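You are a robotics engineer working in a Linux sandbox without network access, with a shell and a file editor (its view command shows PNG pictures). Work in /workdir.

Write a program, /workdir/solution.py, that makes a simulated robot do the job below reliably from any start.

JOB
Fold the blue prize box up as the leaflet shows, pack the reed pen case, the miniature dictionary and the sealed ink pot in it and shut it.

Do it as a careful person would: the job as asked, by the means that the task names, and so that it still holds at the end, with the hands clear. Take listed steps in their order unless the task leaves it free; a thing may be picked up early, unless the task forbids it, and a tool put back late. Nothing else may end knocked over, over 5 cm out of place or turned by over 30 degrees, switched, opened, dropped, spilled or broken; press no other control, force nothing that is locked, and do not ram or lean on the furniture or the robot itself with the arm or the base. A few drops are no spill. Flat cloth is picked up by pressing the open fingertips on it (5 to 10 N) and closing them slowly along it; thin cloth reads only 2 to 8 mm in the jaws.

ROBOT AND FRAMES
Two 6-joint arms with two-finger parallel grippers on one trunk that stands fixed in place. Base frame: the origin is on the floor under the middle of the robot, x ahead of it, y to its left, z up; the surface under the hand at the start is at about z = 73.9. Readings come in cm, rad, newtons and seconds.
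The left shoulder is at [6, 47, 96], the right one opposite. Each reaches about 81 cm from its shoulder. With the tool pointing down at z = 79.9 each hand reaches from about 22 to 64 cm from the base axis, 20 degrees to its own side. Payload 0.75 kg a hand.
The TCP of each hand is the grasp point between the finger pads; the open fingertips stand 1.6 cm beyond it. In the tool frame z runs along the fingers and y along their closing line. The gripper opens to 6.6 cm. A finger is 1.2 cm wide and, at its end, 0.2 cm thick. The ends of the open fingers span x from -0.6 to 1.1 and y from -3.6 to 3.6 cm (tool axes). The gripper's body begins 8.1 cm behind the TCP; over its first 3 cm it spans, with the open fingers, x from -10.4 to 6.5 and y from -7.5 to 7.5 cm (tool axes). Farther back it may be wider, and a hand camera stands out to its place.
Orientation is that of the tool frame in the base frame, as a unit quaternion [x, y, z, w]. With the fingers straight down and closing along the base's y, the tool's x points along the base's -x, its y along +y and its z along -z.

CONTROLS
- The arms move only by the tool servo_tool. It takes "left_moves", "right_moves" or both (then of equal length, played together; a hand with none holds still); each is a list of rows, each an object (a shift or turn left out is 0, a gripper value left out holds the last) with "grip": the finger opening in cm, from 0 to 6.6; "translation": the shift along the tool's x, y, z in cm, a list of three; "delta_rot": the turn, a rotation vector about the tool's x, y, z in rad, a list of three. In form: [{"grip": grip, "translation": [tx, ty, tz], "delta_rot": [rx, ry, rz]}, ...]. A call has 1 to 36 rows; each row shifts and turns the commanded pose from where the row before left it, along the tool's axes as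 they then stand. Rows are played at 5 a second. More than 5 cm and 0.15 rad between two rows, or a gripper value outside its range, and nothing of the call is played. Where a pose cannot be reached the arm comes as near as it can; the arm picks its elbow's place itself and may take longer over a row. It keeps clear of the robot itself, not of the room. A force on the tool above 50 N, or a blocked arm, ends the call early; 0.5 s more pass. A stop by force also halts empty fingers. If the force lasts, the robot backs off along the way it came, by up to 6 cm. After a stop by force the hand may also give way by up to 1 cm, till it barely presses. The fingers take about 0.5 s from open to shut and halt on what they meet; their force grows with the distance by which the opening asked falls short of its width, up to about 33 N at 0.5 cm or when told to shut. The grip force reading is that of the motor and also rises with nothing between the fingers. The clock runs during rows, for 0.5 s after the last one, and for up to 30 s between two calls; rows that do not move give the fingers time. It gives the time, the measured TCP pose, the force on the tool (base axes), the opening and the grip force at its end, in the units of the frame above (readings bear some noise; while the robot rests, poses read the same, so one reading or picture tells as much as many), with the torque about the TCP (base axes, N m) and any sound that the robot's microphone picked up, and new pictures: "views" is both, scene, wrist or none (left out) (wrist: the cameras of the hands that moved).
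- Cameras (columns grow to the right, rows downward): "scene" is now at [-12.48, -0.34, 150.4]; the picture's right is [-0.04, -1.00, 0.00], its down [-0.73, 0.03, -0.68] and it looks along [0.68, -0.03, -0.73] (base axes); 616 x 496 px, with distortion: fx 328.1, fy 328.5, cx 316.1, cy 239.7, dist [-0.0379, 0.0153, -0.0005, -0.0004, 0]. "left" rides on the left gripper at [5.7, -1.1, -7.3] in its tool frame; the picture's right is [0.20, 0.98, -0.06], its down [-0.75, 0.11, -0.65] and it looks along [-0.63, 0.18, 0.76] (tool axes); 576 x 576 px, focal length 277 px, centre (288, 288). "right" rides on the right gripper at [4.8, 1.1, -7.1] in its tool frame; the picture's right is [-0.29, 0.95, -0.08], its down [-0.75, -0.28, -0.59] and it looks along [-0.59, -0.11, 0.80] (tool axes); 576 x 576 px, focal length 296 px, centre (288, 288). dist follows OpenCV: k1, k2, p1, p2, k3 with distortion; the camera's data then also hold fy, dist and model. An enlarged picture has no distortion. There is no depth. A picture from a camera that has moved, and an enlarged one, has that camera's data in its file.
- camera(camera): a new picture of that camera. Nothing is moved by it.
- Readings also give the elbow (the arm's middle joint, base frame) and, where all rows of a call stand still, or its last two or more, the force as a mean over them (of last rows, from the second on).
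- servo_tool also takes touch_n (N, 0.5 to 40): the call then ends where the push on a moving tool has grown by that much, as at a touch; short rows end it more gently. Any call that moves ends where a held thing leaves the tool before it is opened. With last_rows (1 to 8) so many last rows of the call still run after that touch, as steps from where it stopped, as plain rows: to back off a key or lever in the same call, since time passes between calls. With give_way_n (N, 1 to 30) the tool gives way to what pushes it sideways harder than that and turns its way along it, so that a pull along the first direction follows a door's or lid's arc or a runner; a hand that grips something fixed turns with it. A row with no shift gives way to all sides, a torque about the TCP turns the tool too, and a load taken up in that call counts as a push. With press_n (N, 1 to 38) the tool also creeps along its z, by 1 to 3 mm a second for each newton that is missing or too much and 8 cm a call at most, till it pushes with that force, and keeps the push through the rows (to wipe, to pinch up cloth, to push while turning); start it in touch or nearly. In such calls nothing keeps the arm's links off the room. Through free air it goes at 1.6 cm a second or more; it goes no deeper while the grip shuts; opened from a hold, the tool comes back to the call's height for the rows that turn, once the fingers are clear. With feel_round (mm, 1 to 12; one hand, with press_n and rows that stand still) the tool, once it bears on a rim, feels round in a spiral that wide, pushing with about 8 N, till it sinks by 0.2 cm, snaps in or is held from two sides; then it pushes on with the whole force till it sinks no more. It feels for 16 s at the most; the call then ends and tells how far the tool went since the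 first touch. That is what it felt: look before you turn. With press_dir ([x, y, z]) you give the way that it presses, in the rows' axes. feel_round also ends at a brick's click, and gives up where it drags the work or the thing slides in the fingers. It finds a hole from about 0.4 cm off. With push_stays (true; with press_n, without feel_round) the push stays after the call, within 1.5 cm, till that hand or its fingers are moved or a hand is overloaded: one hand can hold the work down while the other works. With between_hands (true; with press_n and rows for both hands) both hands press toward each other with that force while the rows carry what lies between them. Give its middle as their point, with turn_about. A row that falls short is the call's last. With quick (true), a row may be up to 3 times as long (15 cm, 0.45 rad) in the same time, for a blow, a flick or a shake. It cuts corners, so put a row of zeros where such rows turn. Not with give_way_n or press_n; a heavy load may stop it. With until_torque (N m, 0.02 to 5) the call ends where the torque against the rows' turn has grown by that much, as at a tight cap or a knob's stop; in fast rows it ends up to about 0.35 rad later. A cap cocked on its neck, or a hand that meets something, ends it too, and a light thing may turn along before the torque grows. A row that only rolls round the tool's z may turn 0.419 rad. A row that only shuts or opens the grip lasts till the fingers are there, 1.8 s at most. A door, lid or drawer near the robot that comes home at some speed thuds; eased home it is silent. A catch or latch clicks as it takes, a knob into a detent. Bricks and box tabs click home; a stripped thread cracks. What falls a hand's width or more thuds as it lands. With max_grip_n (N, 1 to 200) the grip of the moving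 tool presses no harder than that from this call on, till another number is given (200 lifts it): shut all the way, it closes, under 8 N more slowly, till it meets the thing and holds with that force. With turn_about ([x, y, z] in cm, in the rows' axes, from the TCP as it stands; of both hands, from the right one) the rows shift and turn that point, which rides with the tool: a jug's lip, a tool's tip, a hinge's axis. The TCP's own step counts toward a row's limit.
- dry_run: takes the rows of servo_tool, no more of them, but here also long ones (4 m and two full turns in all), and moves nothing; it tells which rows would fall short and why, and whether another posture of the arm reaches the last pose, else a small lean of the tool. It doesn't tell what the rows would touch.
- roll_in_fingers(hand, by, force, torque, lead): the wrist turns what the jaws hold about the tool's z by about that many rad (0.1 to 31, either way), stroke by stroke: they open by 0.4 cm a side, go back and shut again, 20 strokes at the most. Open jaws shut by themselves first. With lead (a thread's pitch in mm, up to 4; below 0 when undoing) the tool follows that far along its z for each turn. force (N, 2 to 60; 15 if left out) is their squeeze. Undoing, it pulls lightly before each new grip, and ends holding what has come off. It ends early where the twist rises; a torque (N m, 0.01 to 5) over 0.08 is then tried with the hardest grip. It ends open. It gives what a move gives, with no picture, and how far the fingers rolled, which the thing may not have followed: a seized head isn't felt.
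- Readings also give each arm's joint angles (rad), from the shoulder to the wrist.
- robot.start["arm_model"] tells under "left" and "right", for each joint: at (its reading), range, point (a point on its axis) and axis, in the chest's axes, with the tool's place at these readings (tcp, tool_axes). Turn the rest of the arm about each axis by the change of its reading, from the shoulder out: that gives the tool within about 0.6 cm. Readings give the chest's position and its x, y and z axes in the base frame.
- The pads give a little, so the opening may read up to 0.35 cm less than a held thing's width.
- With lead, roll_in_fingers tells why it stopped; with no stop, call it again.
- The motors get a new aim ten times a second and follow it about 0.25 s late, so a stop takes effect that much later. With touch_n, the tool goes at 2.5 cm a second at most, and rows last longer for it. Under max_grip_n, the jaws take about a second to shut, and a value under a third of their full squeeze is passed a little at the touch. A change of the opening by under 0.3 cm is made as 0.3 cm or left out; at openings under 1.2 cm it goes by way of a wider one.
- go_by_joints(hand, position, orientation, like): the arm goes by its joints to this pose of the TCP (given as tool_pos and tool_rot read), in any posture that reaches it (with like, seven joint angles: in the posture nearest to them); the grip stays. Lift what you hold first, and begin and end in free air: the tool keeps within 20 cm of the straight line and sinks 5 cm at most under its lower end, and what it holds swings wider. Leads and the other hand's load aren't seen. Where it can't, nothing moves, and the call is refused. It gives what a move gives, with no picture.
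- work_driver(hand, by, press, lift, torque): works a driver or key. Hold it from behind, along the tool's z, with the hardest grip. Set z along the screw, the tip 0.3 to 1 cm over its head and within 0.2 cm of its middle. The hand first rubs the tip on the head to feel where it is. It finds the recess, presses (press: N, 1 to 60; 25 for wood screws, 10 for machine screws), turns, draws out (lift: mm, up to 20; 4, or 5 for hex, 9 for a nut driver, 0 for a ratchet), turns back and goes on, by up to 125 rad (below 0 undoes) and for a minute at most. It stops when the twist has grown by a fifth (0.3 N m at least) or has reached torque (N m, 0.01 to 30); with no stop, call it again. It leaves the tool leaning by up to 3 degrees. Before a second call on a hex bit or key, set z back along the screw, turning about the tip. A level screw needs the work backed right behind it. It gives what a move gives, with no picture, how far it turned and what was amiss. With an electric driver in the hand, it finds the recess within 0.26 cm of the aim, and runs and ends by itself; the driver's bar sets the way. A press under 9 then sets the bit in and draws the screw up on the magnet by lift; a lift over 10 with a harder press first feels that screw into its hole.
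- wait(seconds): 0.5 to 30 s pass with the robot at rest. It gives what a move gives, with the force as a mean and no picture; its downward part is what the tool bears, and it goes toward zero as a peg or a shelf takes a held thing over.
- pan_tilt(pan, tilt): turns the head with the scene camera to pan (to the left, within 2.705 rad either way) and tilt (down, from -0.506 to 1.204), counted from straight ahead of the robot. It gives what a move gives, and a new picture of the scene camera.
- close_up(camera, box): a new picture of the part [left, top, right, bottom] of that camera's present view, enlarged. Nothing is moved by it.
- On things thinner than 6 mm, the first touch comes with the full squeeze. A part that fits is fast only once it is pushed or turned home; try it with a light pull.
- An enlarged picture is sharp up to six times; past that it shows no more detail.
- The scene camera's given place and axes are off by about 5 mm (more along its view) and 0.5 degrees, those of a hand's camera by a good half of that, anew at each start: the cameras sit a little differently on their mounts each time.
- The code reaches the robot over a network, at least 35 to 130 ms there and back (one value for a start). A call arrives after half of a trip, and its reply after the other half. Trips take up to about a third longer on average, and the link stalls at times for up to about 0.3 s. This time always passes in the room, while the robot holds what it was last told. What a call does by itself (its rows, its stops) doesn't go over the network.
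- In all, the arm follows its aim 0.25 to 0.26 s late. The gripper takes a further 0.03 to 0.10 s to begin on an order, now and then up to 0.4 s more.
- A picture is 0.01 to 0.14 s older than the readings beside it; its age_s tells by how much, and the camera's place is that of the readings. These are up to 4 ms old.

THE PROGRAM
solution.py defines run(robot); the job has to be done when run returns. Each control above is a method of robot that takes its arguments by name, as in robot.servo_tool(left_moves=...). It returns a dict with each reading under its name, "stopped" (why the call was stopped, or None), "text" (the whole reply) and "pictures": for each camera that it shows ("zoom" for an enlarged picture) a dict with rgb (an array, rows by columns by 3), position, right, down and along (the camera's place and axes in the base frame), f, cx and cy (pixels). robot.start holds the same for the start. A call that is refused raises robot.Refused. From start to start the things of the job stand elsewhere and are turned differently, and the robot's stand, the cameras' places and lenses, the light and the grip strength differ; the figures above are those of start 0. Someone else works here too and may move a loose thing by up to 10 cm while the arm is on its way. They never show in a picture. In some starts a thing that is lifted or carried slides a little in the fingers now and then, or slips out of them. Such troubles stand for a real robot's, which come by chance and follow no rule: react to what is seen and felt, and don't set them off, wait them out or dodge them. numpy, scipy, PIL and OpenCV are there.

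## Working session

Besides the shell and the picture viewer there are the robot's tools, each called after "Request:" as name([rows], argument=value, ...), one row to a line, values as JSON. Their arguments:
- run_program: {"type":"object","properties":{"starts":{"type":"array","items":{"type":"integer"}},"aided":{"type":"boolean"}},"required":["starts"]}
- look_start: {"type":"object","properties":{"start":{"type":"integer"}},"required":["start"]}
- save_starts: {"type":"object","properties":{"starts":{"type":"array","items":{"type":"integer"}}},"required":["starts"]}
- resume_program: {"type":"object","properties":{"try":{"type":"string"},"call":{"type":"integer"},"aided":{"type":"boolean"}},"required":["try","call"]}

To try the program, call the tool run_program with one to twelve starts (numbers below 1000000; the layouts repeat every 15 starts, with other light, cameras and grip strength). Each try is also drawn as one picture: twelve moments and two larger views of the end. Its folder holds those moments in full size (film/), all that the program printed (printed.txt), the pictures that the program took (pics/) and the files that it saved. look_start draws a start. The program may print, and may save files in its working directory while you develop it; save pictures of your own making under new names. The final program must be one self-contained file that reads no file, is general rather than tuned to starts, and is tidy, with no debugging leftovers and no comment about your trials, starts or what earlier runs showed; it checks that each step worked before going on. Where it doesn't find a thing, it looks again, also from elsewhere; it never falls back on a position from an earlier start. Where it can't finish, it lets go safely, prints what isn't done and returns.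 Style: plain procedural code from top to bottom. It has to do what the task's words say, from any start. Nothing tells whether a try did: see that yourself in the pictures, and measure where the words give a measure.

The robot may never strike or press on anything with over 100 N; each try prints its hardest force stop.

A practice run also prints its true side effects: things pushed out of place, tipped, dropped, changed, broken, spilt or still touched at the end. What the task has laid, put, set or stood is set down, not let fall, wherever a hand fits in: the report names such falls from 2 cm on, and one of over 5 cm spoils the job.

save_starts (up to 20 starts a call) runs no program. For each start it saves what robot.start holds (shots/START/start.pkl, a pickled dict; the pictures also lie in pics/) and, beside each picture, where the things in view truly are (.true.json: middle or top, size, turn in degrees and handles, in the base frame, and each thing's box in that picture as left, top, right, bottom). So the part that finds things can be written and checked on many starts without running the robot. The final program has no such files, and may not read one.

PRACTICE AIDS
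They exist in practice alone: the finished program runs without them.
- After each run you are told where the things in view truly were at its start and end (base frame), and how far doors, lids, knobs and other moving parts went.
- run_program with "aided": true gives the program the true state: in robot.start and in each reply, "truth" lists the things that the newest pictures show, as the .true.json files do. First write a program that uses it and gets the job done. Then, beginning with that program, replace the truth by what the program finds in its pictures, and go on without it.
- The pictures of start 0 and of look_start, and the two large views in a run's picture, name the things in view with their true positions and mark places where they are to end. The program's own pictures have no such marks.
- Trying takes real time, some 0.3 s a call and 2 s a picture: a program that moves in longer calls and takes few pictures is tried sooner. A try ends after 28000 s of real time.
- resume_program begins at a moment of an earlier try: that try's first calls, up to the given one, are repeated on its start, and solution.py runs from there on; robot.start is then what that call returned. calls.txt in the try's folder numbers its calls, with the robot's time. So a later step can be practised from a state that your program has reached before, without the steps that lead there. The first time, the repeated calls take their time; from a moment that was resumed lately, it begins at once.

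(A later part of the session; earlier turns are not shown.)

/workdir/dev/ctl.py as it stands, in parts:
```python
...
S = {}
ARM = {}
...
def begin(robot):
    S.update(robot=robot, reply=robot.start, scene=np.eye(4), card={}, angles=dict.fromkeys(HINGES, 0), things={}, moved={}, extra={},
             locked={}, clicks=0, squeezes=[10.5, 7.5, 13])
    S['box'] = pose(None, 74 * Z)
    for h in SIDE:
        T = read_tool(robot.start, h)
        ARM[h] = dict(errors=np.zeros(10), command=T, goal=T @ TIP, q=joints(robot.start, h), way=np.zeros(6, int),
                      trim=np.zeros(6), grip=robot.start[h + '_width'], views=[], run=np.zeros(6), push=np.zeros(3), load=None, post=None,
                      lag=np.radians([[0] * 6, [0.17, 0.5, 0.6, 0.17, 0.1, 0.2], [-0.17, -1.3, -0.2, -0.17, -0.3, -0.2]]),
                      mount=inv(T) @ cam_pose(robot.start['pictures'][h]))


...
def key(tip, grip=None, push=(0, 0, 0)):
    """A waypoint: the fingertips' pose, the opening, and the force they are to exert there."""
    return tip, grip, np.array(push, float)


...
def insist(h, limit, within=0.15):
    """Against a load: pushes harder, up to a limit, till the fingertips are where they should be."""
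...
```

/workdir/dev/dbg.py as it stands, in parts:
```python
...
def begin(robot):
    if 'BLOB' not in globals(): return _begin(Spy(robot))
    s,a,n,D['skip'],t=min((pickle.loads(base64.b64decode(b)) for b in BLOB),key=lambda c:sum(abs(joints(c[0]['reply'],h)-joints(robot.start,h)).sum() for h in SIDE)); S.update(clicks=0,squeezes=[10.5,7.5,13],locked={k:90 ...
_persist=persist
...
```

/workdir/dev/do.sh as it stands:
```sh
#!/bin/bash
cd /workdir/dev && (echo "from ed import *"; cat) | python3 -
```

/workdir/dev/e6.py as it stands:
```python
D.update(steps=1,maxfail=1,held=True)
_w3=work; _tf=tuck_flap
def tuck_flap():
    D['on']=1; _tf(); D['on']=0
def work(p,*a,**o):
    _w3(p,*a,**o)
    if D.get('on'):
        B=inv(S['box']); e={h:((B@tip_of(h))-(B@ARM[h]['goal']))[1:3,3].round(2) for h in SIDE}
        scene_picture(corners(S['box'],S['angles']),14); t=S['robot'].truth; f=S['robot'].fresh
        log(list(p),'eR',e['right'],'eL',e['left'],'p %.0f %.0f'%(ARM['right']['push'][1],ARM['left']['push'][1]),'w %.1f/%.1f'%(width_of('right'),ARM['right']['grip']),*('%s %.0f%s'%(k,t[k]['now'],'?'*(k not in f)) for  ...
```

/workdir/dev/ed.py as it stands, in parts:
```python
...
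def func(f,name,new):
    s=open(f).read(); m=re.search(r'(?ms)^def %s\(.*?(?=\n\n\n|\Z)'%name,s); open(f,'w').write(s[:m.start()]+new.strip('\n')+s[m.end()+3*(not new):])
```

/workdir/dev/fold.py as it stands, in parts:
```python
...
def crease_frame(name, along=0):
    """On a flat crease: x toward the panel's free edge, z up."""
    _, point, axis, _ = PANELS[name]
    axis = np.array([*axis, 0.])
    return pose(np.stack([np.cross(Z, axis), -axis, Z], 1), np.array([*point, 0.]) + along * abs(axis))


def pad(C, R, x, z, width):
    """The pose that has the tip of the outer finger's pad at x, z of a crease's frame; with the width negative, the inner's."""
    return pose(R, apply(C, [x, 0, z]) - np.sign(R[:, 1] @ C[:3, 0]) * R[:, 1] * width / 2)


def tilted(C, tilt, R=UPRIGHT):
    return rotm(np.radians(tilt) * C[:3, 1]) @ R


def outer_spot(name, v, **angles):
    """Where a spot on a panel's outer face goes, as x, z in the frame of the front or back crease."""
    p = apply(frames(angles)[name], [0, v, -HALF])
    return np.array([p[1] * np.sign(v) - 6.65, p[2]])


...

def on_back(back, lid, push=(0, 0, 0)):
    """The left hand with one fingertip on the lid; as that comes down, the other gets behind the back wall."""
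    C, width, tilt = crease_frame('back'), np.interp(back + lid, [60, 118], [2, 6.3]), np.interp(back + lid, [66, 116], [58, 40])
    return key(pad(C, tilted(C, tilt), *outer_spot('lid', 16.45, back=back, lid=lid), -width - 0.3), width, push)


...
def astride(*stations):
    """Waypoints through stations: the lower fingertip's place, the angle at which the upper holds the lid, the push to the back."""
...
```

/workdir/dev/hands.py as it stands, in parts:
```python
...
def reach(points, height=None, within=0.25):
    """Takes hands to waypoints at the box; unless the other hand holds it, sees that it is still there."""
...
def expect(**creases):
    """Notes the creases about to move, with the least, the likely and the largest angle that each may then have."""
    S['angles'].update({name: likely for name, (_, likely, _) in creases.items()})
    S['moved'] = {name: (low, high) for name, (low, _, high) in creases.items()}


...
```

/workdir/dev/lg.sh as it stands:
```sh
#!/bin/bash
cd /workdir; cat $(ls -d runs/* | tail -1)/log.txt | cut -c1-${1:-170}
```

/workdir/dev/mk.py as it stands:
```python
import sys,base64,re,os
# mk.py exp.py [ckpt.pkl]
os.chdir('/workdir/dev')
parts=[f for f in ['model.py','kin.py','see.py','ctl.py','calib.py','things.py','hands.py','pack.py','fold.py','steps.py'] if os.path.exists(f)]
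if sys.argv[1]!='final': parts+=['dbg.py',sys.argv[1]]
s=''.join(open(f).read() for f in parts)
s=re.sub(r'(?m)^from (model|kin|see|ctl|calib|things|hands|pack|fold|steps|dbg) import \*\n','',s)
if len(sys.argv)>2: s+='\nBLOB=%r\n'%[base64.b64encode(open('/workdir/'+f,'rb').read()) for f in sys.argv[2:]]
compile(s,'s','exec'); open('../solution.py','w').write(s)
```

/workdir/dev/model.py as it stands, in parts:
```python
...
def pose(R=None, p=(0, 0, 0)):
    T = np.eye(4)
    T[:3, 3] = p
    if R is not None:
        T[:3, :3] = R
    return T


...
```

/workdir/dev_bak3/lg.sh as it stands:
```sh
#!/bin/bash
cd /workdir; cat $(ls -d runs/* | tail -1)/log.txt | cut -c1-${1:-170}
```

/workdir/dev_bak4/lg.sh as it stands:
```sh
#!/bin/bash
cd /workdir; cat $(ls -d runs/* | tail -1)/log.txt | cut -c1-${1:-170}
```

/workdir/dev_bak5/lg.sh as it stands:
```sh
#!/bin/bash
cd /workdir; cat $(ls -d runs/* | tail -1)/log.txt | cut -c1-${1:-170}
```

```bash
cd /workdir; dev/do.sh <<'E'
func('fold.py','astride','''def astride(*stations, push=0 * Y):
    """Waypoints through stations: the lower fingertip's place, the angle at which the upper holds the lid, the share of the push."""
    C, way = crease_frame('back'), []
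    rows = [np.r_[low, outer_spot('lid', 21, back=89, lid=lid) - low, share] for low, lid, share in stations]
    for a, b in zip(rows[:1] + rows, rows):
        for x, z, across, up, share in np.linspace(a, b, 2 + int(abs(b - a)[:4].max() / 0.3))[1:]:
            width = np.hypot(across, up)
            way.append(key(pad(C, tilted(C, -np.degrees(np.arctan2(up, across))), x, z, -width), width, share * push))
    return way
''')
func('fold.py','tuck_flap','''def tuck_flap():
    """The left hand backs the box. One finger of the right bends the flap, and the other leads the lid down.

    Only the flap's spring keeps the lid shut, so it is bent no more than it must be."""
    def at(angle, flap, slack, share):
        return outer_spot('flap', 25.85, back=89, lid=max(angle, lid), flap=flap), max(angle, lid) - slack, share

    lid, flap = min(S['angles']['back'] + S['angles']['lid'] - 89, 76), min(S['angles']['flap'], 62)
    tip, width, _ = astride(at(0, flap, 8, 0))[0]
    reach({'right': key(pose(None, 1.3 * Z) @ tip, width)}, 13, within=0.15)
    expect(back=(30, 87, 94), lid=(0, 68, 96), flap=(-20, 90, 100))
    bend, S['tuck'] = S['tuck'], S['tuck'] + 6
    work({'right': astride(at(0, flap, 8, 0), at(60, 75, 5, 0.5), push=2.5 * Y - 1.5 * Z)}, 0.4)
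    work({'left': [on_back(90, 59, -2 * Y)]}, 0.2)
    work({'right': astride(at(60, 75, 5, 0.5), at(62, 95, 2, 1), push=2.5 * Y - 1.5 * Z)}, 0.4)
    for h in ('right', 'left'):
        insist(h, 8)
    left, right = (ARM[h]['push'] @ S['box'][:3, :3] for h in ('left', 'right'))
    work({'left': [on_back(90, 59, 1.1 * left)],
          'right': astride(at(62, 95, 2, 1), at(64, bend, 0, 1.1), at(74, bend, 0, 1.1), at(74, bend - 2, -5, 1.1), push=right - Z)}, 0.4)
    work({'left': [on_back(90, 59, share * left) for share in (0.8, 0.5, 0.3)],
          'right': astride(at(74, bend - 2, -5, 1.1), ((-12.85, 5.6), 82, 0.3), ((-14.6, 5.3), 84, 0), push=right - Z)}, 0.4)
''')
sub('ctl.py','squeezes=[10.5, 7.5, 13]','squeezes=[10.5, 7.5, 13], tuck=106')
E
sed -i 's/S.update(clicks=0,/S.update(tuck=106,clicks=0,/' dev/dbg.py; sed -i "s/maxfail=1/maxfail=3/; s/'p %.0f %.0f'%(ARM\['right'\]\['push'\]\[1\],ARM\['left'\]\['push'\]\[1\])/ARM['right']['push'].round(1),ARM['left']['push'].round(1)/" dev/e6.py; python3 dev/mk.py e6.py runs/078_start{61,62,70}/ck_28_*.pkl runs/068_start{48,59}/ck_28_*.pkl; ls runs/068_start{48,59}/ck_28_*.pkl; ls -d runs/064*
```

```text
runs/068_start48/ck_28_604.pkl
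runs/068_start59/ck_28_540.pkl
runs/064_start17
```

Request:
resume_program(try="078_start62", call=532, aided=true)

```text
start 62: the program ran to its end; ended at 1046 s after 42 calls; force stops 0; side effects: none; picture: runs/094_start62/film.png
truly, at the start (base frame, cm): blue prize box middle [44.9, -3.7, 73.3], turned -10.0 degrees; reed pen case middle [47.9, 38.5, 74.3], turned 14.0 degrees; blue prize box inside top [44.9, -3.5, 73.5], turned -10.0 degrees; miniature dictionary middle [58.4, -27.9, 74.6], turned -91.0 degrees; sealed ink pot middle [38.2, -31.2, 74.9], turned -74.0 degrees; blue prize box left lid wing middle [38.2, 15.1, 73.3], turned to 0.0 degrees (shut 90.0, open 0.0); blue prize box lid middle [47.8, 13.2, 73.3], turned to -0.0 degrees (shut 90.0, open 0.0); blue prize box left back ear middle [35.7, 6.8, 73.3], turned to 0.0 degrees (shut 90.0, open 0.0); blue prize box inner wall middle [42.5, -17.2, 73.3], turned to 0.0 degrees (shut 90.0, open 0.0); blue prize box lid flap middle [49.2, 20.9, 73.3], turned to 0.0 degrees (shut 90.0, open 0.0); blue prize box wall top middle [42.9, -14.8, 73.3], turned to -0.0 degrees (shut 90.0, open 0.0); blue prize box back wall middle [46.4, 5.0, 73.3], turned to -0.0 degrees (shut 90.0, open 0.0); blue prize box front wall middle [43.3, -12.4, 73.3], turned to -0.0 degrees (shut 90.0, open 0.0); blue prize box left front ear middle [32.6, -10.7, 73.3], turned to -0.0 degrees (shut 90.0, open 0.0); blue prize box left side middle [34.2, -1.8, 73.3], turned to 0.0 degrees (shut 90.0, open 0.0); blue prize box right lid wing middle [57.5, 11.7, 73.3], turned to 0.0 degrees (shut 90.0, open 0.0)
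truly, at the end (base frame, cm): blue prize box middle [39.3, -6.7, 73.3], turned -1.0 degrees; blue prize box inside top [39.3, -6.5, 73.5], turned -1.0 degrees; blue prize box wall top middle [39.1, -13.0, 77.7], turned to 87.7 degrees (shut 90.0, open 0.0); blue prize box front wall middle [39.1, -13.4, 75.5], turned to 89.3 degrees (shut 90.0, open 0.0); blue prize box inner wall middle [39.1, -12.7, 75.6], turned to 91.3 degrees (shut 90.0, open 0.0); blue prize box lid flap middle [39.2, -12.2, 75.3], turned to 83.7 degrees (shut 90.0, open 0.0); blue prize box left side middle [30.6, -6.5, 75.5], turned to 89.7 degrees (shut 90.0, open 0.0); blue prize box left lid wing middle [31.1, -6.0, 75.7], turned to 89.3 degrees (shut 90.0, open 0.0); blue prize box lid middle [39.3, -6.0, 77.3], turned to 95.8 degrees (shut 90.0, open 0.0)
truly, parts that move: blue prize box left lid wing turns from 90 (shut) to 0 (open) degrees: 0 at the start, 0 to 89.7 on the way, 89.3 at the end; blue prize box lid turns from 90 (shut) to 0 (open) degrees: -0 at the start, -0 to 95.8 on the way, 95.8 at the end; blue prize box left back ear turns from 90 (shut) to 0 (open) degrees: 0 at the start, 0 to 90.1 on the way, 89.6 at the end; blue prize box inner wall turns from 90 (shut) to 0 (open) degrees: 0 at the start, 0 to 91.3 on the way, 91.3 at the end; blue prize box lid flap turns from 90 (shut) to 0 (open) degrees: 0 at the start, 0 to 90.5 on the way, 83.7 at the end; blue prize box wall top turns from 90 (shut) to 0 (open) degrees: -0 at the start, -0 to 87.8 on the way, 87.7 at the end; blue prize box back wall turns from 90 (shut) to 0 (open) degrees: -0 at the start, -0 to 90.6 on the way, 87.3 at the end; blue prize box front wall turns from 90 (shut) to 0 (open) degrees: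 -0 at the start, -0 to 89.7 on the way, 89.3 at the end
The box is folded, packed and shut.
```

```bash
cd /workdir && dev/lg.sh | cut -c1-170 | tail -n +5
```

```text
   look #545 d0.3 s0.85 (39.5 -6.3 0.1) back=91 lid=62 near_be=90  
['right'] eR [0.23 0.48] eL [-0.12 -0.04] [-0.   1.2 -0.8] [ 0.  -1.5 -1.5] w 4.6/4.7 back 90 lid 63 flap 68 -6.3
['left'] eR [0.27 0.5 ] eL [-0.09 -0.08] [-0.   1.2 -0.8] [ 0. -2.  0.] w 4.6/4.7 back 90 lid 63 flap 68 -6.3
['right'] eR [0.2  0.53] eL [-0.06 -0.06] [-0.   2.5 -1.5] [ 0. -2.  0.] w 3.8/3.8 back 89 lid 64 flap 90 -6.3
   insist right goal [ 0.   -3.62  8.54] at [ 0.07 -3.69  8.03] push [ 1.1  4.5 -6.5] F [1.6, -2.1, 3.6] w 3.78 0.4
   insist left goal [0.   4.54 5.14] at [-0.12  4.52  5.11] push [ 0. -2.  0.] F [1.8, -1.1, -4.6] w 6.29 0.9
['left', 'right'] eR [-0.23 -0.76] eL [-0.01 -0.02] [ 1.2  5.  -8.2] [ 0.  -2.2  0. ] w 2.7/2.6 back 86 lid 86 flap 90 -6.4
['left', 'right'] eR [-0.14 -0.02] eL [-0.01 -0.11] [0. 0. 0.] [ 0.  -0.6  0. ] w 4.8/4.7 back 86 lid 87 flap 90 -6.5
   held #567 back=87 flap=84 lid=96 [39.4, -6.6] -1.0 
   held #573  [39.3, -6.7] -1.0 
   look #574 d0.5 s0.84 (39.3 -6.7 -1.2)   
```

```bash
cd /workdir && wc -l dev/*.py && python3 - <<'E'
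import re
s=open('dev/fold.py').read()
i=s.index('def on_back')
print(s[i:])
E
```

```text
    42 dev/base0.py
    27 dev/cal1.py
    20 dev/cal2.py
   183 dev/calib.py
   201 dev/ctl.py
   163 dev/dbg.py
     1 dev/e0.py
     1 dev/e1.py
     1 dev/e2.py
    37 dev/e3.py
    11 dev/e4.py
    12 dev/e5.py
    10 dev/e6.py
     6 dev/ed.py
    43 dev/fake.py
    42 dev/fing.py
   370 dev/fold.py
    31 dev/geo1.py
    17 dev/geo2.py
    98 dev/hands.py
    84 dev/kin.py
     9 dev/mk.py
   163 dev/model.py
    93 dev/model_old.py
   134 dev/pack.py
   261 dev/see.py
    12 dev/sheet.py
    23 dev/sm.py
    58 dev/steps.py
    18 dev/t.py
    15 dev/tc.py
   142 dev/things.py
    23 dev/ti.py
    19 dev/tl.py
    20 dev/ts.py
    16 dev/tt.py
    16 dev/tv.py
    10 dev/v.py
  2432 total
def on_back(back, lid, push=(0, 0, 0)):
    """The left hand with one fingertip on the lid; as that comes down, the other gets behind the back wall."""
    C, width, tilt = crease_frame('back'), np.interp(back + lid, [60, 118], [2, 6.3]), np.interp(back + lid, [66, 116], [58, 40])
    return key(pad(C, tilted(C, tilt), *outer_spot('lid', 16.45, back=back, lid=lid), -width - 0.3), width, push)


def lower_lid():
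    """The right hand's fingertips stop the box from sliding, while the left pushes the lid over till its wings are inside."""
    def stop(v):
        return key(pose(aim(90, 48), (0, v, 3.4)), 6.6)

    back, lid = S['angles']['back'], S['angles']['lid']
    way = [on_back(a, max(lid, np.interp(a, [38, 70, 80, 88], [0, 10, 16, 26]))) for a in np.linspace(back - 8, 88, 7)]
    reach({'right': stop(-8.3), 'left': key(pose(None, 9 * Y) @ way[0][0], way[0][1])})
    expect(back=(30, 55, 94), lid=(0, 35, 96))
    work({'right': [stop(-7.1)]}, 0.4)
    work({'left': way + [on_back(90, max(lid, a), -force * (Y + Z)) for a, force in ((36, 1), (44, 1.5), (55, 1.5), (63, 1.5))]}, 0.5)
    work({'right': [stop(-13)]}, 1)
    S['angles'].update(back=89, lid=61)
    aside('right')
    look(lid=(44, 72), far_wing=(0, 100), near_wing=(0, 100))


def astride(*stations, push=0 * Y):
    """Waypoints through stations: the lower fingertip's place, the angle at which the upper holds the lid, the share of the push."""
    C, way = crease_frame('back'), []
    rows = [np.r_[low, outer_spot('lid', 21, back=89, lid=lid) - low, share] for low, lid, share in stations]
    for a, b in zip(rows[:1] + rows, rows):
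        for x, z, across, up, share in np.linspace(a, b, 2 + int(abs(b - a)[:4].max() / 0.3))[1:]:
            width = np.hypot(across, up)
            way.append(key(pad(C, tilted(C, -np.degrees(np.arctan2(up, across))), x, z, -width), width, share * push))
    return way


def tuck_flap():
    """The left hand backs the box. One finger of the right bends the flap, and the other leads the lid down.

    Only the flap's spring keeps the lid shut, so it is bent no more than it must be."""
    def at(angle, flap, slack, share):
        return outer_spot('flap', 25.85, back=89, lid=max(angle, lid), flap=flap), max(angle, lid) - slack, share

    lid, flap = min(S['angles']['back'] + S['angles']['lid'] - 89, 76), min(S['angles']['flap'], 62)
    tip, width, _ = astride(at(0, flap, 8, 0))[0]
    reach({'right': key(pose(None, 1.3 * Z) @ tip, width)}, 13, within=0.15)
    expect(back=(30, 87, 94), lid=(0, 68, 96), flap=(-20, 90, 100))
    bend, S['tuck'] = S['tuck'], S['tuck'] + 6
    work({'right': astride(at(0, flap, 8, 0), at(60, 75, 5, 0.5), push=2.5 * Y - 1.5 * Z)}, 0.4)
    work({'left': [on_back(90, 59, -2 * Y)]}, 0.2)
    work({'right': astride(at(60, 75, 5, 0.5), at(62, 95, 2, 1), push=2.5 * Y - 1.5 * Z)}, 0.4)
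    for h in ('right', 'left'):
        insist(h, 8)
    left, right = (ARM[h]['push'] @ S['box'][:3, :3] for h in ('left', 'right'))
    work({'left': [on_back(90, 59, 1.1 * left)],
          'right': astride(at(62, 95, 2, 1), at(64, bend, 0, 1.1), at(74, bend, 0, 1.1), at(74, bend - 2, -5, 1.1), push=right - Z)}, 0.4)
    work({'left': [on_back(90, 59, share * left) for share in (0.8, 0.5, 0.3)],
          'right': astride(at(74, bend - 2, -5, 1.1), ((-12.85, 5.6), 82, 0.3), ((-14.6, 5.3), 84, 0), push=right - Z)}, 0.4)


def shut_lid():
    def on_lid(lid):
        return (-15.4, 19.7 - 0.175 * lid), lid, 0

    slope = inspect(*SIDE)['back'] + S['angles']['lid']
    if slope < 148:
        persist(slide_box, PACK, 2.5 if slope < 80 else 9)
        lower_lid()
    elif slope < 170:
        reach({'left': on_back(84, 65)})
    if slope < 170:
        tuck_flap()
    else:
        reach({'right': astride(on_lid(70))[0]})
    expect(back=(30, 87, 94), lid=(0, 94, 98), flap=(-20, 86, 100), far_wing=(-10, 90, 100), near_wing=(-10, 90, 100))
    work({'right': astride(on_lid(85), on_lid(92))}, 0.3)
    move({'right': [key(ARM['right']['goal'], push=-2 * Z)]})
    wait(8)
    work({'left': [pose(None, Y + Z) @ inv(S['box']) @ ARM['left']['goal']]})
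    aside('left')
    work({'right': astride(on_lid(84))}, 0.3)
    rest()
    wait(3)
    angles = inspect()
    return angles['back'] + angles['lid'] > 176 and min(angles[name] for name in ('back', 'flap', 'far_wing', 'near_wing')) > 60
```

```bash
cd /workdir && cat dev/ctl.py && cat dev/steps.py
```

```text
from see import *
# ---------------------------------------------------------------- moving

S = {}
ARM = {}
RESTS = ((29, 42, 100, 0), (38, 36, 108, -20), (26, 24, 104, -40))


def begin(robot):
    S.update(robot=robot, reply=robot.start, scene=np.eye(4), card={}, angles=dict.fromkeys(HINGES, 0), things={}, moved={}, extra={},
             locked={}, clicks=0, squeezes=[10.5, 7.5, 13], tuck=106)
    S['box'] = pose(None, 74 * Z)
    for h in SIDE:
        T = read_tool(robot.start, h)
        ARM[h] = dict(errors=np.zeros(10), command=T, goal=T @ TIP, q=joints(robot.start, h), way=np.zeros(6, int),
                      trim=np.zeros(6), grip=robot.start[h + '_width'], views=[], run=np.zeros(6), push=np.zeros(3), load=None, post=None,
                      lag=np.radians([[0] * 6, [0.17, 0.5, 0.6, 0.17, 0.1, 0.2], [-0.17, -1.3, -0.2, -0.17, -0.3, -0.2]]),
                      mount=inv(T) @ cam_pose(robot.start['pictures'][h]))


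def tip_of(h):
    return true_tool(S['reply'], h, ARM[h]['errors']) @ TIP


def width_of(h):
    return S['reply'][h + '_width']


def lag_scale(h, q):
    return np.array([1, np.clip(chain(h, q)[3][1] / 6.5, 0.3, 1.4), 1, 1, 1, 1])


def reachable(h, tip, margin=0.):
    """The same pose, drawn toward the shoulder as far as the arm needs."""
    inward = unit((shoulder(h) - apply(tip, [-0.3, 0, -21.75])) * [1, 1, 0])
    return pose(None, inward * max(0, margin - spare(h, tip))) @ tip


def key(tip, grip=None, push=(0, 0, 0)):
    """A waypoint: the fingertips' pose, the opening, and the force they are to exert there."""
    return tip, grip, np.array(push, float)


def as_key(point):
    return point if isinstance(point, tuple) else key(point)


def command_for(h, goal, grip, push):
    """The command for a true pose of the fingertips; it leads each joint by what its friction holds back."""
    arm = ARM[h]
    q = ik(h, reachable(h, goal) @ inv(TIP), arm['q'] + arm['errors'][:6])
    _, axes, points, _ = chain(h, q)
    q += np.cross(axes, goal[:3, 3] - points) @ push / 100 / STIFFNESS - joint_errors(h, q, arm['errors'])
    way = np.where(abs(q - arm['q']) > 3e-4, np.sign(q - arm['q']), arm['way']).astype(int)
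    arm['trim'] *= (way == arm['way']) * np.exp(-abs(q - arm['q']) / 0.1)
    arm['run'] = np.where(way == arm['way'], arm['run'], 0) + abs(q - arm['q'])
    arm.update(q=q, way=way, goal=goal, grip=grip, push=push, post=None)
    lead = arm['lag'][way, range(6)] * lag_scale(h, q) + arm['trim']
    lifting = way[1:3] == (-1, 1)  # a hard press takes the arm's weight off shoulder and elbow
    lead[1:3] *= 1 - lifting * np.clip(-push[2] / 20 - 0.2, 0, [1, 0.5])
    return fk(h, np.clip(q + lead, LOW + 0.005, HIGH - 0.005)), grip


def between(A, B, t):
    return pose(A[:3, :3] @ rotm(t * rotv(A[:3, :3].T @ B[:3, :3])), A[:3, 3] + t * (B[:3, 3] - A[:3, 3]))


def shares(spans, step, turn):
    count = max(max(1, np.ceil(np.linalg.norm(d[:3]) / step), np.ceil(np.linalg.norm(d[3:]) / turn)) for d in spans)
    return np.arange(1, count + 1) / count


def row_to(h, T, grip):
    step = inv(ARM[h]['command']) @ T
    ARM[h]['command'] = T
    return {'translation': step[:3, 3].tolist(), 'delta_rot': rotv(step[:3, :3]).tolist(), 'grip': float(np.clip(grip, 0, 6.6))}


def send(commands, **options):
    """Plays commands; card that gives way between the jaws reads as a lost hold, which is no reason to stop."""
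    moments = list(zip(*commands.values()))
    while moments:
        rows, played = {h: [] for h in commands}, []
        for i, moment in enumerate(moments):
            parts = shares([gap(T, ARM[h]['command']) for h, (T, _) in zip(rows, moment)], 4.9, 0.147)
            if len(played) + len(parts) > 36:
                break
            played += [i + (t == 1) for t in parts]
            for h, (T, grip) in zip(rows, moment):
                start = ARM[h]['command']
                rows[h] += [row_to(h, between(start, T, t), grip) for t in parts]
        S['reply'] = reply = S['robot'].servo_tool(**{h + '_moves': r for h, r in rows.items()}, **options)
        S['clicks'] += reply['text'].count('click')
        done = played[-1]
        if reply['stopped'] or 'out of reach' in reply['text']:
            harmless = 'held thing' in reply['text'] and all(ARM[h]['load'] is None for h in rows)
            for h in SIDE:
                ARM[h]['command'] = read_tool(reply, h)
                if h not in rows or not harmless:
                    ARM[h].update(goal=tip_of(h), q=joints(reply, h), way=np.zeros(6, int), trim=np.zeros(6), push=np.zeros(3), post=None)
            if not harmless:
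                raise RuntimeError(reply['stopped'] or 'a pose is out of reach')
            row = re.search(r'row (\d+)', reply['text'])
            done = max(1, played[min(int(row[1]), len(played)) - 1] - 1) if row else done
        moments = moments[done:]


def move(paths, step=2.5, turn=0.11, within=None, **options):
    """Moves fingertips through poses or waypoints, both hands in time with each other."""
    rows = {h: [] for h in paths}
    for i in range(max(map(len, paths.values()))):
        legs = {h: as_key(path[min(i, len(path) - 1)]) for h, path in paths.items()}
        parts = shares([gap(leg[0], ARM[h]['goal']) for h, leg in legs.items()], step, turn)
        for h, (goal, grip, push) in legs.items():
            start, before, grip = ARM[h]['goal'], ARM[h]['push'], ARM[h]['grip'] if grip is None else grip
            rows[h] += [command_for(h, between(start, goal, t), grip, before + t * (push - before)) for t in parts]
    send(rows, **options)
    if within:
        settle(list(paths), within)


def settle(hands, within):
    """In free air: learns the joints' lag and works the rest of the error off."""
    for attempt in range(4):
        rows = {}
        for h in hands:
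            arm = ARM[h]
            error = arm['q'] - joints(S['reply'], h)
            if attempt == 0:
                learn = 0.35 * np.clip(error, -0.01, 0.01) * (arm['run'] > 0.03)
                arm['lag'][arm['way'], range(6)] += learn / lag_scale(h, arm['q'])
                arm['trim'] -= learn
            if np.linalg.norm(gap(arm['goal'], tip_of(h))[:3]) > within:
                off = abs(error) * [50, 50, 35, 15, 20, 4] > 0.4 * within
                way = np.where(off, np.sign(error), arm['way']).astype(int)
                arm['trim'] = np.clip(np.where(way == arm['way'], arm['trim'] + 0.9 * error * off, 0), -0.015, 0.015)
                arm['way'] = way
                rows[h] = [command_for(h, arm['goal'], arm['grip'], arm['push'])]
        if not rows:
            break
        send(rows)


def insist(h, limit, within=0.15):
    """Against a load: pushes harder, up to a limit, till the fingertips are where they should be."""
    arm = ARM[h]
    for _ in range(3):
        error = gap(arm['goal'], tip_of(h))[:3]
        if np.linalg.norm(error) < within or np.linalg.norm(arm['push']) > limit - 0.1:
            break
        _, axes, points, _ = chain(h, arm['q'])
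        J = np.cross(axes, arm['goal'][:3, 3] - points)
        push = arm['push'] + np.linalg.solve(J.T / STIFFNESS @ J / 100, error)
        move({h: [key(arm['goal'], push=push * min(1, limit / np.linalg.norm(push)))]})


def wait(seconds):
    S['reply'] = S['robot'].wait(seconds=seconds)
    S['clicks'] += S['reply']['text'].count('click')


def raised(tip, height):
    return pose(tip[:3, :3], [*tip[:2, 3], max(tip[2, 3], S['box'][2, 3] + height)])


def leaned(h, tip, axis=None, margin=1.8):
    """The pose turned about the fingertips, as little as brings the wrist within easy reach."""
    inward = np.cross(Z, unit((shoulder(h) - tip[:3, 3]) * [1, 1, 0]))
    axis = inward if axis is None else axis * (axis @ inward)
    for a in np.radians(np.arange(0, 32, 0.5)):
        turned = pose(rotm(a * axis) @ tip[:3, :3], tip[:3, 3])
        if spare(h, turned) >= margin:
            break
    return turned


def clear_height():
    return max(8, corners(np.eye(4), S['angles'])[:, 2].max() + 3)


def travel(goals, height=None, within=0.25):
    """Takes any push off, then goes up, across and down to waypoints."""
    paths, height = {}, height or clear_height()
    for h, (goal, grip, _) in goals.items():
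        here, push = ARM[h]['goal'], ARM[h]['push']
        ease = [key(here, push=k * push) for k in (0.6, 0.3, 0, 0)] + [pose(None, Z) @ here] if push.any() else []
        a, b = (ik(h, reachable(h, raised(tip, height)) @ inv(TIP)) for tip in (here, goal))
        way = [raised(fk(h, a + t * (b - a)) @ TIP, height) for t in np.linspace(0, 1, 5)]
        paths[h] = ease + way[:1] + [key(tip, grip) for tip in way[1:] + [goal]]
    move(paths, step=3, turn=0.14, within=within)


def rest(hands=SIDE, place=RESTS[0]):
    x, y, z, heading = place
    goals = {h: key(pose(aim(heading * SIDE[h], 0), [x, y * SIDE[h], z]), 6.6) for h in hands if ARM[h]['post'] != place}
    if goals:
        travel(goals, within=9)
    for h in hands:
        ARM[h]['post'] = place


from fold import *
# ---------------------------------------------------------------- the job

def set_up():
    persist(find_blank)
    persist(calibrate)
    persist(find_things, *SIZES)
    for name in SIZES:
        persist(make_room, name)
    persist(slide_box, WORK, 1.7)
    persist(calibrate)


def fold_sides():
    for step in (start_fold, fold_wall):
        for name in ('near', 'far'):
            persist(step, name)
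    for name in ('near_fe', 'far_fe', 'near_be', 'far_be'):
        persist(fold_ear, name)


def fold_front():
    persist(raise_front)
    persist(roll_front)


def fold_lid():
    for step in (start_fold, fold_wall):
        for name in ('near_wing', 'far_wing', 'flap'):
            persist(step, name)
    persist(raise_back)


def pack_things():
    for name in SIZES:
        persist(pack, name)


def shut_box():
    persist(shut_lid)


STAGES = [set_up, fold_sides, fold_front, fold_lid, pack_things, shut_box]


def run(robot):
    begin(robot)
    for i, stage in enumerate(STAGES):
        try:
            stage()
        except GiveUp as step:
            print(f'Could not {step}. Not done:', ', '.join(s.__name__.replace('_', ' ') for s in STAGES[i:]))
            try:
                let_go()
            except (RuntimeError, robot.Refused) as trouble:
                print(f'The hands could not be drawn away: {trouble}')
            return
    print('The box is folded, packed and shut.')
```

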